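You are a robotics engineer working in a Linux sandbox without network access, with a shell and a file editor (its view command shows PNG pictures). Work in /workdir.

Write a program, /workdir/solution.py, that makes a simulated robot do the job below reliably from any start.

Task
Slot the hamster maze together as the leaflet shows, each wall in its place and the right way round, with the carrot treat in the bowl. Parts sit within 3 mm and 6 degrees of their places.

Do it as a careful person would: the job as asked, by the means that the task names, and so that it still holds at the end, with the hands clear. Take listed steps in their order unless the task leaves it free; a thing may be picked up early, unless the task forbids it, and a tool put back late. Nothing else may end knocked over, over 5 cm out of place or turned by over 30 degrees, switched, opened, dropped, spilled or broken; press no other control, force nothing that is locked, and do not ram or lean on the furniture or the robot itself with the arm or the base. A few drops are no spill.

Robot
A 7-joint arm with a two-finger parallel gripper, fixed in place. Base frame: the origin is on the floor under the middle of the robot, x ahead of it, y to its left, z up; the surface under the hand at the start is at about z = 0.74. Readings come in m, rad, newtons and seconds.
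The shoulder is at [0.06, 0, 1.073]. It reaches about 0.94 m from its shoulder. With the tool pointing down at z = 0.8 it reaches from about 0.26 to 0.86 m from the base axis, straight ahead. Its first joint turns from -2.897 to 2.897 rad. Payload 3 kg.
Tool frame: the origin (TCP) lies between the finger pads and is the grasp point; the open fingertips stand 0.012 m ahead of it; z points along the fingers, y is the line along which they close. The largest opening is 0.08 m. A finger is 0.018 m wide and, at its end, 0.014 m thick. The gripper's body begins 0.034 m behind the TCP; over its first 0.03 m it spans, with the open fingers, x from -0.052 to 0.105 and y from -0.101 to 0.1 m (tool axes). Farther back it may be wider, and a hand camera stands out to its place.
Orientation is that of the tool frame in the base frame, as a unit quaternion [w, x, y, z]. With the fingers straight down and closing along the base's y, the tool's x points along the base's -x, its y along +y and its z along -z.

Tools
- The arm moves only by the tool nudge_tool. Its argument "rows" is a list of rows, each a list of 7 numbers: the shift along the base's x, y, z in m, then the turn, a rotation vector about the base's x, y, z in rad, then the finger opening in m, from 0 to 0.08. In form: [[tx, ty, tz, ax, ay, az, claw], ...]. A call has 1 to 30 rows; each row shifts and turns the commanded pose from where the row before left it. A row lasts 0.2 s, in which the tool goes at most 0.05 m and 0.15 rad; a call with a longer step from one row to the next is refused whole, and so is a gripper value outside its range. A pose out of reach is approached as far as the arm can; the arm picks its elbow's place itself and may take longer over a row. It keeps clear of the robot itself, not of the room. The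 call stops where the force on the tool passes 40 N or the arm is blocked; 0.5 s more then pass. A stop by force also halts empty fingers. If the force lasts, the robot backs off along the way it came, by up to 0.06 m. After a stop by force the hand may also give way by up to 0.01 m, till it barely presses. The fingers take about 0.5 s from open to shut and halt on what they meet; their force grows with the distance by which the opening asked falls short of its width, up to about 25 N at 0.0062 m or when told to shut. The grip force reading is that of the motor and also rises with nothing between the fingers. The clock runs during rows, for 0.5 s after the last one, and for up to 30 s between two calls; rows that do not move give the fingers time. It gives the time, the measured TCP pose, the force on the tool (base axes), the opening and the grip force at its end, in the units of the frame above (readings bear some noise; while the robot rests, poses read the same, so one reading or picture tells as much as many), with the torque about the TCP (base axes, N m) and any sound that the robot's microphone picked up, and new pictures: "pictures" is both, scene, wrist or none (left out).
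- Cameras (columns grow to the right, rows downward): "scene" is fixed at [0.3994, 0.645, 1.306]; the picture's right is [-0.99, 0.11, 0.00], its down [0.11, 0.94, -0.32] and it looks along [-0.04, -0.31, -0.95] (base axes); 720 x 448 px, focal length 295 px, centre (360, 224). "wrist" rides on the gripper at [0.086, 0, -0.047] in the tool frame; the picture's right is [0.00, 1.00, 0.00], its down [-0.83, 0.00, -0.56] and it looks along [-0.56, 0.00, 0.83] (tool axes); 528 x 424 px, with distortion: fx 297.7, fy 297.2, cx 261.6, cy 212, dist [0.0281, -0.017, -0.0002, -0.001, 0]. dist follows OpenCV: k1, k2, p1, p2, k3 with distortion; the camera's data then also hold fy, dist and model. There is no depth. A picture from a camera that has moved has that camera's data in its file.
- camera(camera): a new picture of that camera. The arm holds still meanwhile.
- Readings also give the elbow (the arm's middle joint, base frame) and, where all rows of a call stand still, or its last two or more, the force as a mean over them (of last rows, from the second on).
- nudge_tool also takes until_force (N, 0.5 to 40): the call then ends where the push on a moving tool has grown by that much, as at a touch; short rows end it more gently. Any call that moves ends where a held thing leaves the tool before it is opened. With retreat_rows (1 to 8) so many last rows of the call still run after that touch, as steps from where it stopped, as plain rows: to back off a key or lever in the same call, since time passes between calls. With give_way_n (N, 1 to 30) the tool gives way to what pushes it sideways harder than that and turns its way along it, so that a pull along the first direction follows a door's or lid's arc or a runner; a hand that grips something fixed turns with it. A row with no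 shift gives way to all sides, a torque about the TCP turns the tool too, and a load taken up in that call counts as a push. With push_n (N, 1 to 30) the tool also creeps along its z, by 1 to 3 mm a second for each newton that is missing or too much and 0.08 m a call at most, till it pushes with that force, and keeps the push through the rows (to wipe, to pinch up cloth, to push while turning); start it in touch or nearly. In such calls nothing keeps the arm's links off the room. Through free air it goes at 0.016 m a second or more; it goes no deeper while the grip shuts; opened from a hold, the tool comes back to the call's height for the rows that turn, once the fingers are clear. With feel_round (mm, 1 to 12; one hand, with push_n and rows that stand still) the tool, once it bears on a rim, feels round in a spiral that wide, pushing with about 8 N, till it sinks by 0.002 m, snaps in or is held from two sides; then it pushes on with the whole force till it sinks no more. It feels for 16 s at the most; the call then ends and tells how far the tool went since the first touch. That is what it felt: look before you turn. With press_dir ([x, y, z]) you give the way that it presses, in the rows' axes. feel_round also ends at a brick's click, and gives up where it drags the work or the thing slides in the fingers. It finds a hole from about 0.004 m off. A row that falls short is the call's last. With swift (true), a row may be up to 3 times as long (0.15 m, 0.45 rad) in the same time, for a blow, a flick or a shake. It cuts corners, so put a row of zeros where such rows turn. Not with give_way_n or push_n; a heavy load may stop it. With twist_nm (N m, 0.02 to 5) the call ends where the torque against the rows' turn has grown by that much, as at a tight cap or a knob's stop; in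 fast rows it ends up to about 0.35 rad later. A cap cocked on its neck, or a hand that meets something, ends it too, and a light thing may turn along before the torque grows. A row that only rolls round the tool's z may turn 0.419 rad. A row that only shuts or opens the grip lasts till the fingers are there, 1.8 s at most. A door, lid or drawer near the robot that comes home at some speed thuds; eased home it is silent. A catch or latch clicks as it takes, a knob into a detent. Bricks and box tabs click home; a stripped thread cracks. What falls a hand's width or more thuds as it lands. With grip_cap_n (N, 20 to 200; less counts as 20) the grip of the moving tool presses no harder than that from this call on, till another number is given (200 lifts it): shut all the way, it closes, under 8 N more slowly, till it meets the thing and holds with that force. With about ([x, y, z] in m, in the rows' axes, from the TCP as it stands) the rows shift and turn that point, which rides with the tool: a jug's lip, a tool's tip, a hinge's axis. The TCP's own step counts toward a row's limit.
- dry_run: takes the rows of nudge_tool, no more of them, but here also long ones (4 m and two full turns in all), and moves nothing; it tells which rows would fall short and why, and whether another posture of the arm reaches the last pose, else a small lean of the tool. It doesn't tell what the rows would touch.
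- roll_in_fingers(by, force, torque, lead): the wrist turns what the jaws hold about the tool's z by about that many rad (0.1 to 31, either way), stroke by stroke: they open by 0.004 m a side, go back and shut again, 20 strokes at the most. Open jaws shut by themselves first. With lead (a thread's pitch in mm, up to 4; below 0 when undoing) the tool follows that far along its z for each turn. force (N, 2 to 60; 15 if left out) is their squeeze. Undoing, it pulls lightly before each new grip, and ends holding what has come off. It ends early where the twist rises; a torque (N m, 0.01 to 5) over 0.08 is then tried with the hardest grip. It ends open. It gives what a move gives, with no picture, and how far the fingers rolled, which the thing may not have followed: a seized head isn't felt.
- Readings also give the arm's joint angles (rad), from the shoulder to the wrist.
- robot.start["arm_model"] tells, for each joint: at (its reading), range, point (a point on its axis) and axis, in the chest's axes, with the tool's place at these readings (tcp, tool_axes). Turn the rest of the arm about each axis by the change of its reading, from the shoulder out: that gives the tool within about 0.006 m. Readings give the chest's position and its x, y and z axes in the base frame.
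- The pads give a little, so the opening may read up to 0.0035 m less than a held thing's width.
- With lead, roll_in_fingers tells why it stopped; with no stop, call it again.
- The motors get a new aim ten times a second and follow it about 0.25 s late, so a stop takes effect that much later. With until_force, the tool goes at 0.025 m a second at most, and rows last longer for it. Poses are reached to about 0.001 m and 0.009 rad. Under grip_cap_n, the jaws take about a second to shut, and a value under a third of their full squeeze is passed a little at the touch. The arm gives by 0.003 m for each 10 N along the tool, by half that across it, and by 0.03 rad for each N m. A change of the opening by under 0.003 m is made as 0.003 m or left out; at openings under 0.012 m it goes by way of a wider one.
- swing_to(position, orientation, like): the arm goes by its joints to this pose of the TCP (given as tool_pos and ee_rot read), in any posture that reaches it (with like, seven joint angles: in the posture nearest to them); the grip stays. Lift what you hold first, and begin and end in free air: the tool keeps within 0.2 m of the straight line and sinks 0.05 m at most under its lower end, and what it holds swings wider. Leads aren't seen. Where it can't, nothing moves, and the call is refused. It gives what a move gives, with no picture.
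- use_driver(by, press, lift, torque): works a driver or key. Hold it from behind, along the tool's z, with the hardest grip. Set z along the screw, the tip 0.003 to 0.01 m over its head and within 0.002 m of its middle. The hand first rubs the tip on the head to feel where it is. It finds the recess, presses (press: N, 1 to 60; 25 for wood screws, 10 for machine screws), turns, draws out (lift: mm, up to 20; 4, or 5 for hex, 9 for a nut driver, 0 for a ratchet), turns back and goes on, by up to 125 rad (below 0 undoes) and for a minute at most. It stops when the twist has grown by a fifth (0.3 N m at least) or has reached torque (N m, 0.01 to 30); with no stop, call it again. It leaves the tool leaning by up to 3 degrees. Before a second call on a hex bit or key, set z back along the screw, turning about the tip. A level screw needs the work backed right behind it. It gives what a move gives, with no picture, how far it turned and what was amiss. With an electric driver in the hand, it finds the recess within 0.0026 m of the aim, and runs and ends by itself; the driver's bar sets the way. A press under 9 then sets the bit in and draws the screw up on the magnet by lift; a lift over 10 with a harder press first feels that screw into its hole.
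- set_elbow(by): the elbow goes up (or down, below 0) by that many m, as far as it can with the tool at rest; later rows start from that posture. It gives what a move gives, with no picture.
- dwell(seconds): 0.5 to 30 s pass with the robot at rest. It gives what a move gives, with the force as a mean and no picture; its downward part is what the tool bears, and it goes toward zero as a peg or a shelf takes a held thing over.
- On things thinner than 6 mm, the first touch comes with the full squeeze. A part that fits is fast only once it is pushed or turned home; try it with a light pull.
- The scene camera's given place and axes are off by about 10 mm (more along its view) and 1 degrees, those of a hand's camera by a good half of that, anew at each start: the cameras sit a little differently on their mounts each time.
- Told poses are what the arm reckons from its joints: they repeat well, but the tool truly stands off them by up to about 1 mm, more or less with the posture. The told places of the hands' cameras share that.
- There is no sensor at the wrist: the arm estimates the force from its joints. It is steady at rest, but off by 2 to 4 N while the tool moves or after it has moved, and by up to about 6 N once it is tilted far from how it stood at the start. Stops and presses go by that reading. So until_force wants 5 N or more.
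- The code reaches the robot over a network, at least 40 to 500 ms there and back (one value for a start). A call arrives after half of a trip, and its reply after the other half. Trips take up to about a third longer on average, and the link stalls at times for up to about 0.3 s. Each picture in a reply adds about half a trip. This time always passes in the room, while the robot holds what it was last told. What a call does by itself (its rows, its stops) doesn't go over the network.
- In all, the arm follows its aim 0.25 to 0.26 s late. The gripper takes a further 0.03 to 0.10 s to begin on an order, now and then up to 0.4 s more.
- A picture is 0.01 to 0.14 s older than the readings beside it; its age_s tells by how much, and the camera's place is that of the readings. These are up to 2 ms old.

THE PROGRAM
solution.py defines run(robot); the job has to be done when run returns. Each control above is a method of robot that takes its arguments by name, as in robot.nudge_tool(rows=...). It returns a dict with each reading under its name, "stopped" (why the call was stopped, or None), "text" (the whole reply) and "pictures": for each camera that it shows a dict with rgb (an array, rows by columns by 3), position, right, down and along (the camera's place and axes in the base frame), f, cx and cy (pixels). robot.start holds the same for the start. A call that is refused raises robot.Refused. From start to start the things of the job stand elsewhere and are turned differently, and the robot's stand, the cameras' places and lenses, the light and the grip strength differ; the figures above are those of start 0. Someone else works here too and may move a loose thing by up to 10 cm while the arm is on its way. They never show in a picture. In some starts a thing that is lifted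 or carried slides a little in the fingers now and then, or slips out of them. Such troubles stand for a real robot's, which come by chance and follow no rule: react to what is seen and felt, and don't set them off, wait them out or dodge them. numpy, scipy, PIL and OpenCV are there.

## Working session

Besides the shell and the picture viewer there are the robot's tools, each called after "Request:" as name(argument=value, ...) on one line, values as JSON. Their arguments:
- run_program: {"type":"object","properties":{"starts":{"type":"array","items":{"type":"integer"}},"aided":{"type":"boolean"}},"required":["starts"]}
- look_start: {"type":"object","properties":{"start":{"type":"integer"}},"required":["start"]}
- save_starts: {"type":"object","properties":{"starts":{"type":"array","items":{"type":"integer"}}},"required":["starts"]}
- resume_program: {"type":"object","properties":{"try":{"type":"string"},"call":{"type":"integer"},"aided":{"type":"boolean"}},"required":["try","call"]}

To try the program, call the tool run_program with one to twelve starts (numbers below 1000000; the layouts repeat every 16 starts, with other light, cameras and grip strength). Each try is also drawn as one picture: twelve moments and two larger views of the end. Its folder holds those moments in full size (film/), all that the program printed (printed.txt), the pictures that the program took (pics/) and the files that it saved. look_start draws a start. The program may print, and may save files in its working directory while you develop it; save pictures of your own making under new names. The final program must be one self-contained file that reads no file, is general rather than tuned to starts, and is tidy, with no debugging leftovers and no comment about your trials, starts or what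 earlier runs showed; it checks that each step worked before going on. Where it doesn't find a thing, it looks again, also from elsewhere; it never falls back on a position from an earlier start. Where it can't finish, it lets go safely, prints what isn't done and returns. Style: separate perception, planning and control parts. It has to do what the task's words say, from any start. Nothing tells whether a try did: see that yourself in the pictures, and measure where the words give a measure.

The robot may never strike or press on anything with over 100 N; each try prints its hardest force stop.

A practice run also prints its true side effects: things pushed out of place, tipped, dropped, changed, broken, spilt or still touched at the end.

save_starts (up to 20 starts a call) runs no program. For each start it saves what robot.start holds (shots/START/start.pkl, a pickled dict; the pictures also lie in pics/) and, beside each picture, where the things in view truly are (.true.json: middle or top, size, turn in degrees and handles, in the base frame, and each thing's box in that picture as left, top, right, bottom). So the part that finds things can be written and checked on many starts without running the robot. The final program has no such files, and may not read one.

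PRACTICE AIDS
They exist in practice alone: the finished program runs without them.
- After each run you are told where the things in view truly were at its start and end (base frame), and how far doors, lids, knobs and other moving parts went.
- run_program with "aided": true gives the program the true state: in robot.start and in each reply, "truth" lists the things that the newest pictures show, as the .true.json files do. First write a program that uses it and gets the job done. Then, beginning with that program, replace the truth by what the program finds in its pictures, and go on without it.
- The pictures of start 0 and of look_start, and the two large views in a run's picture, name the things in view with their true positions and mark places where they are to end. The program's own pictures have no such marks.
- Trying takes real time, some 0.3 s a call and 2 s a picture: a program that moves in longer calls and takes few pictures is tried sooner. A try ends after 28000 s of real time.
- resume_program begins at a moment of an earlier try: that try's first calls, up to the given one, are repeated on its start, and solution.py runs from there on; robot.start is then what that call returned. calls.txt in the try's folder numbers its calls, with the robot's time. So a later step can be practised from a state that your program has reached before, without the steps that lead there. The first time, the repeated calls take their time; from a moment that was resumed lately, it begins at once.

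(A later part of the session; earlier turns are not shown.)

```bash
cd /workdir; ls; wc -l src/*.py; ls runs | tail -20
```

```text
build.sh
d1.py
d2.py
d_one.py
d_pry.py
d_x.py
dc.py
dev.py
dev_drop.py
dev_look.py
dev_wall.py
e.py
ed.py
geo.py
last.py
lg.sh
lw.pkl
mkres.py
mont.py
old
pics
runs
shots
sol.py
solution.py
src
start0
t_b.py
t_bowl.py
t_bowl2.py
t_c.py
t_car.py
t_car2.py
t_cf2.py
t_conf.py
t_fw.py
t_gx.py
t_held.py
t_lay.py
t_lw.py
t_mv.py
t_obj.py
t_ov.py
t_plan.py
t_post.py
t_post2.py
t_post3.py
t_pry.py
t_rail.py
t_reach.py
t_slide.py
t_slot.py
t_surv.py
t_track.py
t_true.py
t_x.py
t_y.py
tl.py
v
xlib.py
xsetup.py
    98 src/10_base.py
   166 src/20_kit.py
   337 src/30_see.py
   529 src/40_parts.py
   486 src/50_plan.py
    87 src/60_arm.py
   602 src/70_job.py
  2305 total
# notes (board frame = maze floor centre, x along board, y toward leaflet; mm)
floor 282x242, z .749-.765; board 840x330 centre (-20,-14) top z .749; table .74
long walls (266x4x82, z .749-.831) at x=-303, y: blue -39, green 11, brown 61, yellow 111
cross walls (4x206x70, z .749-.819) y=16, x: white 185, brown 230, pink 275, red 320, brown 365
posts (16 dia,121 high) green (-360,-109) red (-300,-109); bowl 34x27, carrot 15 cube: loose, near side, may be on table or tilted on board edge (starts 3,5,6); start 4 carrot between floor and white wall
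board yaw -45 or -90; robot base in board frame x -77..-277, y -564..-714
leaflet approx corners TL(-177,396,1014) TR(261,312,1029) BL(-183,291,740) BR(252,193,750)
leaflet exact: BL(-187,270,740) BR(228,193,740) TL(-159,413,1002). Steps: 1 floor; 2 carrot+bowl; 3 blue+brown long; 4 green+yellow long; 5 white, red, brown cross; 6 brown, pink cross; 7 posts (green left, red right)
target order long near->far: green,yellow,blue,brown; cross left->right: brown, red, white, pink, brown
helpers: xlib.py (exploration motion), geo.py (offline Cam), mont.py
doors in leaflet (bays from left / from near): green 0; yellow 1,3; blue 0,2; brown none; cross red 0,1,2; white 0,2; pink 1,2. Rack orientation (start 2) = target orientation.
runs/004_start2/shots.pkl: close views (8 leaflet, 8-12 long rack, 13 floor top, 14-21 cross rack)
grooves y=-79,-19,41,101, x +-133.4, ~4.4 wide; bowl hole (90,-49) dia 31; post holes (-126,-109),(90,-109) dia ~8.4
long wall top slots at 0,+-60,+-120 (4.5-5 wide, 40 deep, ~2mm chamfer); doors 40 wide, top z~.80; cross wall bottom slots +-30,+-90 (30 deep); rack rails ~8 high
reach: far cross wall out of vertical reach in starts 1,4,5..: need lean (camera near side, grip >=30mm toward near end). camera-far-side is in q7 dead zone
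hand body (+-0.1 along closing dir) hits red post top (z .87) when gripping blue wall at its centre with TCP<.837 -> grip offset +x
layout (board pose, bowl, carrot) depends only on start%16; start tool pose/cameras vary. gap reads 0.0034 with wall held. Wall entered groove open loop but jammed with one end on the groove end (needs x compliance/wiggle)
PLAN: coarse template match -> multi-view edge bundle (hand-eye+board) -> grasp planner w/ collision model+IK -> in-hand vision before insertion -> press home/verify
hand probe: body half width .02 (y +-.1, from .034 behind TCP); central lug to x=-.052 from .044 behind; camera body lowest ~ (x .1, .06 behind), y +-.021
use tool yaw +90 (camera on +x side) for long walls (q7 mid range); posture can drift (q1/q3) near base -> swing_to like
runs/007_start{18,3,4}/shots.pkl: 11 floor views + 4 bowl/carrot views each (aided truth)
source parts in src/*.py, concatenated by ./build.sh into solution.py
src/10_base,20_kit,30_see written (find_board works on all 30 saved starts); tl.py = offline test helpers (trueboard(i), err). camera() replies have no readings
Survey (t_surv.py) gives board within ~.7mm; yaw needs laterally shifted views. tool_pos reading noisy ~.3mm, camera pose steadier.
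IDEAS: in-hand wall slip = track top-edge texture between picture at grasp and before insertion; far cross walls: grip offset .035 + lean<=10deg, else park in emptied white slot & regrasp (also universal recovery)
src/50_plan,60_arm written; xsetup.py = experiment helpers. run 008 (start 15): all 4 long walls + white cross wall went in with vision alignment, low force
groove lateral tolerance ~+-.7mm (rests on top otherwise), x +-2..3; no friction fit; walls pivot in fingers at ~.2Nm; jam = one end on floor top (pressing doesn't help, shift toward low end). Long walls lean up to 2deg after release, cross wall chamfers cope. Vertical stiffness ~2N/mm. joint stick-slip +-.7mm/.25deg so alignment loop limit-cycles
dry_run reply text: 'every row is in reach' / 'would fall short: ...'
034_start123
035_start123
036_start28
037_start121
038_start121
039_start123
040_start28
041_start28
042_start124
042_start125
042_start126
042_start127
042_start128
042_start129
042_start130
042_start131
042_start132
042_start133
042_start134
042_start135
```

```bash
cd /workdir; cat src/10_base.py src/20_kit.py src/30_see.py
```

```text
"""Slots the hamster maze together as its leaflet shows.

Parts of this file: the kit's geometry, perception, planning, control, and the job itself.
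Lengths are in m. Poses are 4 x 4 matrices. The board frame has its origin in the middle of the
maze floor's top face, x along the grooves (toward the bowl's seat), y toward the leaflet, z up.
"""
from dataclasses import dataclass
from functools import cache, partial
from itertools import islice, pairwise, product
from typing import Callable

import cv2
import numpy as np
from scipy import ndimage
from scipy.optimize import least_squares, linear_sum_assignment, linprog
from scipy.spatial.transform import Rotation

MM = 0.001
DEG = np.pi / 180
EX, EY, EZ = np.eye(3)


class Trouble(Exception):
    """A step did not work."""


def pose(position=(0, 0, 0), rotvec=(0, 0, 0)):
    result = np.eye(4)
    result[:3, :3] = cv2.Rodrigues(np.asarray(rotvec, float))[0]
    result[:3, 3] = position
    return result


def inverse(frame):
    result = np.eye(4)
    result[:3, :3] = frame[:3, :3].T
    result[:3, 3] = -frame[:3, :3].T @ frame[:3, 3]
    return result


def apply(frame, points):
    return np.asarray(points, float) @ frame[:3, :3].T + frame[:3, 3]


def shifted(frame, shift):
    return pose(shift) @ frame


def at_height(frame, z):
    return shifted(frame, EZ * (z - frame[2, 3]))


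def turned(frame, rotvec, about):
    return pose(about, rotvec) @ pose(-np.asarray(about)) @ frame


def difference(to, start):
    """The shift and the rotation vector that lead from one pose to another."""
    return to[:3, 3] - start[:3, 3], Rotation.from_matrix(to[:3, :3] @ start[:3, :3].T).as_rotvec()


def unit(vectors):
    return vectors / np.maximum(np.linalg.norm(vectors, axis=-1, keepdims=True), 1e-12)


def axis_frame(origin, axis):
    """A frame with its z along the axis and its x level."""
    level = unit(np.cross(EZ, axis) + 1e-6 * EX)
    frame = pose(origin)
    frame[:3, :3] = np.array([level, np.cross(axis, level), axis]).T
    return frame


@dataclass
class Box:
    frame: np.ndarray
    half: np.ndarray

    @staticmethod
    def between(low, high, frame=np.eye(4)):
        low, high = np.asarray(low, float), np.asarray(high, float)
        return Box(frame @ pose((low + high) / 2), np.abs(high - low) / 2)

    def distance(self, points):
        """Signed distance of the points from the box."""
        over = np.abs(apply(inverse(self.frame), points)) - self.half
        return np.linalg.norm(np.maximum(over, 0), axis=-1) + np.minimum(over.max(axis=-1), 0)

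    def entered(self, eye, points):
        """At what share of its length each sight line from the eye through a point enters the box; infinite if it misses."""
        back = inverse(self.frame)
        eye = apply(back, eye)
        ray = apply(back, points) - eye + 1e-12
        a, b = (-self.half - eye) / ray, (self.half - eye) / ray
        enter, leave = np.minimum(a, b).max(axis=-1), np.maximum(a, b).min(axis=-1)
        return np.where((enter < leave) & (leave > 0), enter, np.inf)


# ----------------------------------------------------------------------------------------------
# The kit and the hand
# ----------------------------------------------------------------------------------------------

TABLE_HEIGHT, TABLE_EDGE_Y = 0.74, -0.24
TABLE_Z, BOARD_Z, SEAT_Z, RAIL_Z = -0.025, -0.016, -0.012, -0.002
FLOOR_HALF = (0.141, 0.121)
BOARD_LOW, BOARD_HIGH = (-0.440, -0.179), (0.400, 0.151)
GROOVE_Y = (-0.079, -0.019, 0.041, 0.101)
GROOVE_HALF = (0.1333, 0.0022)
RAIL_SIDES = (0.0022, 0.0082)
BOWL_SEAT, BOWL_SEAT_RADIUS = (0.090, -0.049), 0.0153
POST_HOLES, POST_HOLE_RADIUS = {"green": (-0.126, -0.109), "red": (0.090, -0.109)}, 0.0042

MOUNT = np.array([[0, -0.8270, -0.5622, 0.0858],
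                  [1, 0, 0, 0],
                  [0, -0.5622, 0.8270, -0.0478],
                  [0, 0, 0, 1]])
FINGERTIP, FINGER_HALF, WIDE_OPEN, LOOSE = 0.012, 0.009, 0.079, 0.009


def finger_boxes(tool, gap, margin=0.0):
    """The fingers, which widen from their pads toward the hand."""
    boxes = []
    for side in (-1, 1):
        for outer, half_width, back, front in ((0.015, FINGER_HALF, -0.008, FINGERTIP), (0.021, 0.0105, -0.018, -0.008),
                                               (0.028, 0.0105, -0.045, -0.018)):
            boxes.append(Box.between((-half_width - margin, side * (gap / 2 - margin), back - margin),
                                     (half_width + margin, side * (gap / 2 + outer + margin), front + margin), tool))
    return boxes


THICKNESS, DOOR_HALF = 0.004, 0.02
BOWL_RADIUS, BOWL_BORE, BOWL_FOOT, BOWL_HEIGHT = 0.017, 0.0138, 0.015, 0.027
CARROT_SIDE = 0.015
POST_HEIGHT, POST_RADIUS, POST_HEAD_RADIUS, POST_HEAD_SPAN = 0.121, 0.004, 0.008, (0.100, 0.112)
POST_HEAD_Z, POST_NECK_Z = np.mean(POST_HEAD_SPAN), 0.0897

# Each paint as the logarithms of red to green and of blue to green.
PAINTS = {"blue": (-0.74, 0.51), "green": (-0.72, -0.67), "brown": (0.29, -0.66), "yellow": (0.35, -2.1),
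          "white": (0.07, -0.13), "pink": (0.5, 0.02), "red": (1.6, -0.3)}
SHAFT_HUE = (0.4, -0.65)


@dataclass(frozen=True)
class WallShape:
    """A wall's own frame: origin in the middle of its lower edge, x along it, z up."""
    half: float
    height: float
    slots: tuple
    slot_span: tuple
    bays: tuple
    door_height: float
    rail_half: float


LONG = WallShape(0.133, 0.082, (-0.12, -0.06, 0.0, 0.06, 0.12), (0.042, 0.082), (-0.09, -0.03, 0.03, 0.09), 0.050, 0.125)
CROSS = WallShape(0.103, 0.070, (-0.09, -0.03, 0.03, 0.09), (0.0, 0.030), (-0.06, 0.0, 0.06), 0.038, 0.100)
RACKS = {LONG: [pose((-0.303, y, BOARD_Z)) for y in (-0.039, 0.011, 0.061, 0.111)],
         CROSS: [pose((x, 0.016, BOARD_Z), 90 * DEG * EZ) for x in (0.185, 0.230, 0.275, 0.320, 0.365)]}
POST_STANDS = [pose((x, -0.109, BOARD_Z)) for x in (-0.360, -0.300)]


class Part:
    """A loose part. All its poses are in the board frame.

    `home` is where it belongs and `entry` how far it travels down into that place. `frame` is where it was last
    seen, or None while it is lost, and `rest` the place in a rack or stand that it came from. `middle` is a point
    in its own frame. Fingers that hold it are at most about `width` and at least `least_gap` apart.
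    """

    entry = -SEAT_Z

    def __init__(self, name, home):
        self.name, self.home = name, home
        self.frame = self.rest = None


class Bowl(Part):
    width, least_gap, middle = 2 * BOWL_RADIUS, 0.017, EZ * BOWL_HEIGHT / 2

    def boxes(self, frame):
        return [Box.between((-BOWL_FOOT, -BOWL_FOOT, 0), (BOWL_FOOT, BOWL_FOOT, BOWL_HEIGHT),
                            frame @ pose(rotvec=turn * EZ)) for turn in (0, 45 * DEG)]


class Carrot(Part):
    width, least_gap, middle, entry = CARROT_SIDE, 0.0075, np.zeros(3), 0.006

    def boxes(self, frame):
        return [Box(frame, np.full(3, CARROT_SIDE / 2))]


class Post(Part):
    width, least_gap, middle = 2 * POST_HEAD_RADIUS, 0.004, EZ * POST_HEIGHT / 2

    def __init__(self, colour):
        super().__init__(f"{colour} post", pose((*POST_HOLES[colour], SEAT_Z)))
        self.colour = colour

    def boxes(self, frame):
        neck = POST_HEAD_SPAN[0]
        return [Box.between((-r, -r, low), (r, r, high), frame)
                for r, low, high in ((POST_RADIUS, 0, neck), (POST_HEAD_RADIUS, neck, POST_HEIGHT))]


class Wall(Part):
    width, least_gap = THICKNESS, 0.002

    def __init__(self, colour, shape, line, doors=()):
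        """`line` counts the grooves from the posts' side, or the long walls' slots from the left."""
        home = (pose((0, GROOVE_Y[line], SEAT_Z)) if shape is LONG else
                pose((LONG.slots[line], np.mean(GROOVE_Y), 0), 90 * DEG * EZ))
        super().__init__(f"{colour} {'long' if shape is LONG else 'cross'} wall", home)
        self.colour, self.shape, self.middle = colour, shape, EZ * shape.height / 2
        self.entry = -SEAT_Z if shape is LONG else SEAT_Z + LONG.height
        self.doors = np.array([bay in doors for bay in range(len(shape.bays))])
        self.symmetric = np.array_equal(self.doors, self.doors[::-1])

    def boxes(self, frame):
        return [wall_box(self.shape, frame)]

    def in_doorway(self, points, margin=0.0):
        beside = np.abs(points[..., :1] - np.array(self.shape.bays)[self.doors])
        return np.any(beside < DOOR_HALF + margin, axis=-1) & (points[..., 2] < self.shape.door_height + margin)


def wall_box(shape, frame, margin=0.0):
    return Box.between((-shape.half - margin, -THICKNESS / 2 - margin, 0),
                       (shape.half + margin, THICKNESS / 2 + margin, shape.height + margin), frame)


def leaflet_parts():
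    """The parts in the order of the leaflet's steps 2 to 7."""
    return [Bowl("bowl", pose((*BOWL_SEAT, SEAT_Z))), Carrot("carrot", pose((*BOWL_SEAT, SEAT_Z + BOWL_HEIGHT + 0.002))),
            Wall("blue", LONG, 2, (0, 2)), Wall("brown", LONG, 3),
            Wall("green", LONG, 0, (0,)), Wall("yellow", LONG, 1, (1, 3)),
            Wall("white", CROSS, 2, (0, 2)), Wall("red", CROSS, 1, (0, 1, 2)), Wall("brown", CROSS, 0),
            Wall("brown", CROSS, 4), Wall("pink", CROSS, 3, (1, 2)),
            Post("red"), Post("green")]


def fixed_boxes():
    """The table, the board, the maze floor, the racks' rails and the posts' stands."""
    boxes = [Box.between((-0.7, TABLE_EDGE_Y, -0.1), (0.7, 0.5, TABLE_Z)),
             Box.between((*BOARD_LOW, -0.1), (*BOARD_HIGH, BOARD_Z)),
             Box.between((-FLOOR_HALF[0], -FLOOR_HALF[1], -0.1), (*FLOOR_HALF, 0))]
    boxes += [Box.between((-shape.rail_half, -RAIL_SIDES[1], 0), (shape.rail_half, RAIL_SIDES[1], RAIL_Z - BOARD_Z), frame)
              for shape, frames in RACKS.items() for frame in frames]
    return boxes + [Box.between((-0.010, -0.010, 0), (0.010, 0.010, RAIL_Z - BOARD_Z), frame) for frame in POST_STANDS]


def ground_level(point):
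    if np.all(np.abs(point[:2]) < FLOOR_HALF):
        return 0.0
    return BOARD_Z if np.all((point[:2] > BOARD_LOW) & (point[:2] < BOARD_HIGH)) else TABLE_Z


def on_table(point):
    return abs(point[0]) < 0.6 and TABLE_EDGE_Y - 0.02 < point[1] < 0.25


def tilt(frame):
    return np.arccos(np.clip(frame[2, 2], -1, 1))


# ----------------------------------------------------------------------------------------------
# Perception
# ----------------------------------------------------------------------------------------------

class Picture:
    """A picture with its lens, the told pose of its camera (base frame) and the finger opening at the time."""

    def __init__(self, data, gap):
        self.rgb = np.asarray(data["rgb"], np.float32)
        self.size = np.array(self.rgb.shape[1::-1])
        self.focal = np.array([data["f"], data.get("fy", data["f"])], float)
        self.centre = np.array([data["cx"], data["cy"]], float)
        self.dist = np.array(data.get("dist", np.zeros(5)), float)
        axes = Rotation.from_matrix(np.array([data["right"], data["down"], data["along"]]).T)
        self.told = pose(data["position"], axes.as_rotvec())
        self.gap = gap

    @property
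    def pixels(self):
        return np.stack(np.meshgrid(*map(np.arange, self.size)), axis=-1)

    def project(self, eye, points):
        """Pixels of the points, for the camera pose `eye` given in the points' frame."""
        local = apply(inverse(eye), points)
        depth = np.maximum(local[..., 2], 1e-4)
        x, y = local[..., 0] / depth, local[..., 1] / depth
        r2 = np.minimum(x * x + y * y, 2.0)
        k1, k2, p1, p2, k3 = self.dist
        gain = 1 + r2 * (k1 + r2 * (k2 + r2 * k3))
        flat = np.stack([x * gain + 2 * p1 * x * y + p2 * (r2 + 2 * x * x),
                         y * gain + 2 * p2 * x * y + p1 * (r2 + 2 * y * y)], axis=-1)
        return np.where(x[..., None] ** 2 + y[..., None] ** 2 < 9, flat * self.focal + self.centre, -1e4)

    def rays(self, eye, pixels):
        flat = (np.asarray(pixels, float).reshape(-1, 1, 2) - self.centre) / self.focal
        flat = cv2.undistortPoints(flat, np.eye(3), self.dist).reshape(-1, 2)
        return unit(np.c_[flat, np.ones(len(flat))]) @ eye[:3, :3].T

    def on_level(self, eye, pixels, z):
        rays = self.rays(eye, pixels)
        return eye[:3, 3] + rays * ((z - eye[2, 3]) / np.minimum(rays[:, 2:], -1e-3))

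    def contains(self, pixels, border=0):
        return np.all((pixels >= border) & (pixels <= self.size - 1 - border), axis=-1)


def tool_pose(reply):
    w, x, y, z = reply["ee_rot"]
    return pose(reply["tool_pos"], Rotation.from_quat([x, y, z, w]).as_rotvec())


def sample(image, pixels):
    """Interpolated values of an image at a 2-D array of pixels."""
    pixels = pixels.astype(np.float32)
    return cv2.remap(image, pixels[..., 0], pixels[..., 1], cv2.INTER_CUBIC, borderMode=cv2.BORDER_REPLICATE)


def hidden(boxes, eye, points):
    result = np.zeros(np.shape(points)[:-1], bool)
    for box in boxes:
        result |= box.entered(eye[:3, 3], points) < 1
    return result


def distance_from(boxes, points):
    return np.min([box.distance(points) for box in boxes], axis=0)


@dataclass
class Outline:
    """Points on edges, each with the edge's direction and the way toward its stronger side."""
    points: np.ndarray
    along: np.ndarray
    toward: np.ndarray

    @staticmethod
    def line(start, end, toward, count):
        start, end = np.asarray(start, float), np.asarray(end, float)
        points = start + np.outer((np.arange(count) + 0.5) / count, end - start)
        return Outline(points, np.tile(unit(end - start), (count, 1)), np.tile(toward, (count, 1)))

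    @staticmethod
    def circle(centre, radius, count, outward=1):
        angle = np.arange(count) * 2 * np.pi / count
        radial = np.c_[np.cos(angle), np.sin(angle), np.zeros(count)]
        return Outline(np.asarray(centre) + radius * radial, np.cross(EZ, radial), outward * radial)

    @staticmethod
    def join(parts):
        return Outline(*(np.vstack([getattr(p, name) for p in parts]) for name in ("points", "along", "toward")))

    def only(self, keep):
        return Outline(self.points[keep], self.along[keep], self.toward[keep])

    def moved(self, frame):
        return Outline(apply(frame, self.points), self.along @ frame[:3, :3].T, self.toward @ frame[:3, :3].T)

    def normals(self, picture, eye):
        """The directions across the edges in a picture, toward their stronger side."""
        pixels = picture.project(eye, self.points)
        along, toward = (picture.project(eye, self.points + 1e-4 * way) - pixels for way in (self.along, self.toward))
        normals = unit(along)[:, ::-1] * (1, -1)
        return normals * np.where(np.sum(normals * toward, axis=1) < 0, -1, 1)[:, None]


class Edges:
    """Where the edges of an outline are found in a picture, within `reach` pixels of where they are expected."""

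    STEP = 0.5

    def __init__(self, picture, image, eye, outline, reach, contrast):
        outline = outline.only(picture.contains(picture.project(eye, outline.points), 4))
        self.picture, self.sought = picture, len(outline.points)
        self.points, self.pixels, self.normals = np.zeros((0, 3)), np.zeros((0, 2)), np.zeros((0, 2))
        if not self.sought:
            return
        pixels, normals = picture.project(eye, outline.points), outline.normals(picture, eye)
        along = normals[:, ::-1] * (1, -1)
        offsets = np.arange(-reach - 2, reach + 2.01, self.STEP)
        line = pixels[:, None] + offsets[:, None] * normals[:, None]
        profile = np.mean([sample(image, line + k * along[:, None]) for k in (-1, 0, 1)], axis=0)
        slope = ndimage.gaussian_filter1d(profile, 1.2, axis=1, order=1, mode="nearest") / self.STEP
        if slope.ndim == 3:
            slope = np.linalg.norm(slope, axis=2)
        peak = 3 + np.argmax((slope * np.exp(-0.35 * (offsets / reach) ** 2))[:, 3:-3], axis=1)
        before, top, after = (slope[np.arange(len(peak)), peak + k] for k in (-1, 0, 1))
        found = (top > contrast) & (top >= before) & (top >= after)
        offset = offsets[peak] + self.STEP * 0.5 * (after - before) / np.maximum(2 * top - before - after, 1e-9)
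        self.points, self.normals = outline.points[found], normals[found]
        self.pixels = (pixels + offset[:, None] * normals)[found]

    def misses(self, eye):
        """How many pixels the outline lies off the found edges, for a camera pose in the outline's frame."""
        return np.sum((self.picture.project(eye, self.points) - self.pixels) * self.normals, axis=1)

    def share(self, eye, within=1.0):
        return np.sum(np.abs(self.misses(eye)) < within) / max(self.sought, 1)


def robust_fit(misses, start, spread, scale):
    """The parameters that fit the misses (pixels) best, against outliers; each is expected within `spread` of 0."""
    spread = np.asarray(spread, float)

    def residuals(scaled):
        miss = misses(scaled * spread)
        return np.r_[np.sign(miss) * np.sqrt(np.log1p((miss / scale) ** 2)), scaled]

    return least_squares(residuals, np.asarray(start) / spread, method="lm", max_nfev=25 * len(spread)).x * spread


def floor_outline(eye):
    """The edges of the maze floor that stand out against something darker from this camera pose."""
    parts = []
    (hx, hy), (gx, gy) = FLOOR_HALF, GROOVE_HALF
    for side in (-1, 1):
        if side * eye[0, 3] < hx:
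            parts.append(Outline.line((side * hx, -hy, 0), (side * hx, hy, 0), -side * EX, 40))
        if side * eye[1, 3] < hy:
            parts.append(Outline.line((-hx, side * hy, 0), (hx, side * hy, 0), -side * EY, 30))
        for y in GROOVE_Y:
            parts.append(Outline.line((-gx, y + side * gy, 0), (gx, y + side * gy, 0), side * EY, 24))
            parts.append(Outline.line((side * gx, y - gy / 4, 0), (side * gx, y + gy / 4, 0), side * EX, 2))
    parts += [Outline.circle((*hole, 0), POST_HOLE_RADIUS, 10) for hole in POST_HOLES.values()]
    parts.append(Outline.circle((*BOWL_SEAT, 0), BOWL_SEAT_RADIUS, 24))
    return Outline.join(parts)


def rail_outline():
    """The edges of the rails' top faces."""
    parts = []
    for shape, frames in RACKS.items():
        for frame in frames:
            half, z, (along, across) = shape.rail_half, RAIL_Z - BOARD_Z, frame[:3, :2].T
            for side in (-1, 1):
                for y, inward in zip(side * np.array(RAIL_SIDES), (side, -side)):
                    parts.append(Outline.line(*apply(frame, [(-half, y, z), (half, y, z)]), inward * across, 8))
                for end in (-1, 1):
                    parts.append(Outline.line(*apply(frame, [(end * half, side * y, z) for y in RAIL_SIDES]), -end * along, 1))
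    return Outline.join(parts)


def wood_edges(picture, eye, outline, blockers, reach):
    outline = outline.only(~hidden(blockers, eye, outline.points))
    return Edges(picture, picture.rgb[..., :2].mean(axis=2), eye, outline, reach, 5.0)


def find_board(pictures, tool):
    """A rough pose of the board in the base frame, from its pattern of bare wood and grey-green mat."""
    cell, half = 0.006, 85
    xs, ys = np.arange(-0.8, 1.5, cell), np.arange(-1.4, 1.4, cell)
    grid = np.stack([*np.meshgrid(xs, ys), np.full((len(ys), len(xs)), TABLE_HEIGHT + 0.014)], axis=-1)
    seen = np.zeros(grid.shape[:2], np.float32)
    for picture in pictures:
        red, _, blue = cv2.split(cv2.GaussianBlur(picture.rgb, (0, 0), 1.0))
        pixels = picture.project(picture.told, grid)
        valid = picture.contains(pixels)
        valid[valid] = ~hidden(finger_boxes(tool, picture.gap, 0.006), picture.told, grid[valid])
        valid = valid.astype(np.float32)
        wood = sample((red - blue) / (red + blue + 60) + 0.15 * np.log(red + 20), pixels) * valid
        around = cv2.GaussianBlur(wood, (0, 0), 8) / (cv2.GaussianBlur(valid, (0, 0), 8) + 1e-3)
        seen += np.clip((wood - around) / 0.08, -1, 1) * valid

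    def within(points, low, high, margin=0.0):
        return np.all((points[..., :2] > np.subtract(low, margin)) & (points[..., :2] < np.add(high, margin)), axis=-1)

    steps = np.arange(-half, half + 1) * cell
    patch = np.stack([*np.meshgrid(steps, steps), np.zeros((len(steps),) * 2)], axis=-1)
    middles = grid[half:-half, half:-half, :2]
    best_score, best = -np.inf, None
    for yaw in np.arange(0, 360, 3) * DEG:
        local = apply(pose(rotvec=-yaw * EZ), patch)
        pattern = within(local, BOARD_LOW, BOARD_HIGH, 0.035) - 2.0 * within(local, BOARD_LOW, BOARD_HIGH)
        pattern[(np.abs(local[..., 0]) > 0.17) & (local[..., 1] > -0.08)] = 0
        pattern[within(local, np.negative(FLOOR_HALF), FLOOR_HALF)] = 1
        score = cv2.matchTemplate(seen, pattern.astype(np.float32), cv2.TM_CCORR)
        row, column = np.unravel_index(np.argmax(score), score.shape)
        if score[row, column] > best_score:
            best_score, best = score[row, column], pose((*middles[row, column], TABLE_HEIGHT - TABLE_Z), yaw * EZ)
    return best


def match_floor(picture, board):
    """Sharpens a rough board pose by the floor's grooves. Returns the pose and how alike they look (up to 1)."""
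    cell = 0.0015
    xs, ys = np.arange(-104, 105) * cell, np.arange(-92, 93) * cell
    x, y = np.meshgrid(xs, ys)
    pattern = (np.abs(x) < FLOOR_HALF[0]) & (np.abs(y) < FLOOR_HALF[1])
    for groove in GROOVE_Y:
        pattern &= (np.abs(y - groove) > GROOVE_HALF[1]) | (np.abs(x) > GROOVE_HALF[0])

    def detail(image):
        return cv2.GaussianBlur(image, (0, 0), 1.2) - cv2.GaussianBlur(image, (0, 0), 8)

    pattern, play = detail(pattern.astype(np.float32)), 50
    wide = np.meshgrid(np.arange(-104 - play, 105 + play) * cell, np.arange(-92 - play, 93 + play) * cell)
    grid = np.stack([*wide, np.zeros_like(wide[0])], axis=-1)
    best_score, best = -np.inf, board
    for yaw in np.arange(-10, 10.1, 1.0) * DEG:
        frame = board @ pose(rotvec=yaw * EZ)
        flat = sample(picture.rgb[..., 0].copy(), picture.project(inverse(frame) @ picture.told, grid))
        _, score, _, (column, row) = cv2.minMaxLoc(cv2.matchTemplate(detail(flat), pattern, cv2.TM_CCOEFF_NORMED))
        if score > best_score:
            best_score, best = score, frame @ pose(((column - play) * cell, (row - play) * cell, 0))
    return best, best_score


class Survey:
    """Where the board stands, how the wrist camera truly sits on its mount, and where the loose floor has slid to."""

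    def __init__(self, pictures, board, blockers):
        def eyes(p):
            self.board, self.mount = board @ pose(p[:3], p[3:6]), MOUNT @ pose(p[6:9], p[9:12])
            return [self.tool(picture) @ self.mount for picture in pictures]

        fit = np.zeros(13)
        spread = [0.02, 0.02, 0.002, 0.001, 0.001, 0.05] + [0.004] * 3 + [0.012] * 3 + [0.3]
        for reach, scale in ((16, 4.0), (8, 2.0), (3, 0.7), (2, 0.5)):
            edges = [wood_edges(picture, eye, floor_outline(eye),
                                blockers + finger_boxes(self.tool(picture), picture.gap, 0.004), reach)
                     for picture, eye in zip(pictures, eyes(fit))]
            fit = robust_fit(lambda p: np.concatenate([e.misses(eye) - p[12] for e, eye in zip(edges, eyes(p))]),
                             fit, spread, scale)
        self.quality = min(e.share(eye, 1.5) for e, eye in zip(edges, eyes(fit)))
        self.edge_bias, self.floor = fit[12], np.eye(4)

    def tool(self, picture):
        """The tool's pose in the board frame when a wrist picture was taken, as the arm reckons it."""
        return inverse(self.board) @ picture.told @ inverse(MOUNT)

    def view(self, picture, blockers):
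        tool = self.tool(picture)
        return View(picture, tool, tool @ self.mount, blockers + finger_boxes(tool, picture.gap, 0.001))

    def sighted(self, view, floor=True, rails=True):
        """The view with the arm's own error taken out, as far as the floor or the rails show in the picture."""
        def corrected(p):
            return shifted(turned(view.tool, p[3:6], view.tool[:3, 3]), p[:3])

        fit = np.zeros(7)
        blockers = [Box(box.frame, box.half + 0.002) for box in view.blockers]
        outline = Outline.join([floor_outline(view.eye).moved(self.floor)] * floor + [rail_outline()] * rails)
        for reach in (4, 2):
            edges = wood_edges(view.picture, corrected(fit) @ self.mount, outline, blockers, reach)
            fit = robust_fit(lambda p: edges.misses(corrected(p) @ self.mount) - self.edge_bias - p[6],
                             fit, [0.0005] * 3 + [0.001] * 3 + [0.2], 0.5)
        return View(view.picture, corrected(fit), corrected(fit) @ self.mount, view.blockers)

    def follow_floor(self, views):
        """Notes where the floor lies now, if it has slid. Returns the move."""
        def frame_of(p):
            return self.floor @ pose((p[0], p[1], 0), p[2] * EZ)

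        def misses(p):
            return np.concatenate([e.misses(inverse(frame_of(p)) @ view.eye) - self.edge_bias for e, view in zip(edges, views)])

        results = []
        for reaches in ((2,), (5, 2), (14, 6, 2)):
            fit = np.zeros(3)
            for reach in reaches:
                edges = [view.edges(view.picture.rgb[..., :2].mean(axis=2), frame_of(fit), floor_outline(view.eye), reach, 5.0)
                         for view in views]
                fit = robust_fit(misses, fit, (0.01, 0.01, 0.03), max(0.25 * reach, 0.5))
            results.append((np.sum(np.abs(misses(fit)) < 0.7) * (1.1 if len(reaches) == 1 else 1), fit))
        fit = max(results, key=lambda result: result[0])[1]
        if np.abs(fit * (1, 1, FLOOR_HALF[0])).max() < 0.0012:
            return np.eye(4)
        before, self.floor = self.floor, frame_of(fit)
        return self.floor @ inverse(before)


@dataclass
class View:
    """A wrist picture with the poses of tool and camera in the board frame, and what may block the sight."""
    picture: Picture
    tool: np.ndarray
    eye: np.ndarray
    blockers: list

    def shows(self, points):
        return (self.picture.contains(self.picture.project(self.eye, points), 2)
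                & ~hidden(self.blockers, self.eye, points))

    def depths(self):
        """For each pixel, how far off the nearest known thing is."""
        here = self.eye[:3, 3]
        ahead = here + self.picture.rays(self.eye, self.picture.pixels)
        return np.min([box.entered(here, ahead) for box in self.blockers + fixed_boxes()], axis=0).reshape(self.picture.size[::-1])

    def colours(self, points):
        return sample(self.picture.rgb, self.picture.project(self.eye, points).reshape(1, -1, 2))[0]

    def edges(self, image, frame, outline, reach, contrast):
        """Finds the visible edges of an outline that is given in `frame`."""
        outline = outline.only(~hidden(self.blockers, self.eye, apply(frame, outline.points)))
        return Edges(self.picture, image, inverse(frame) @ self.eye, outline, reach, contrast)
```

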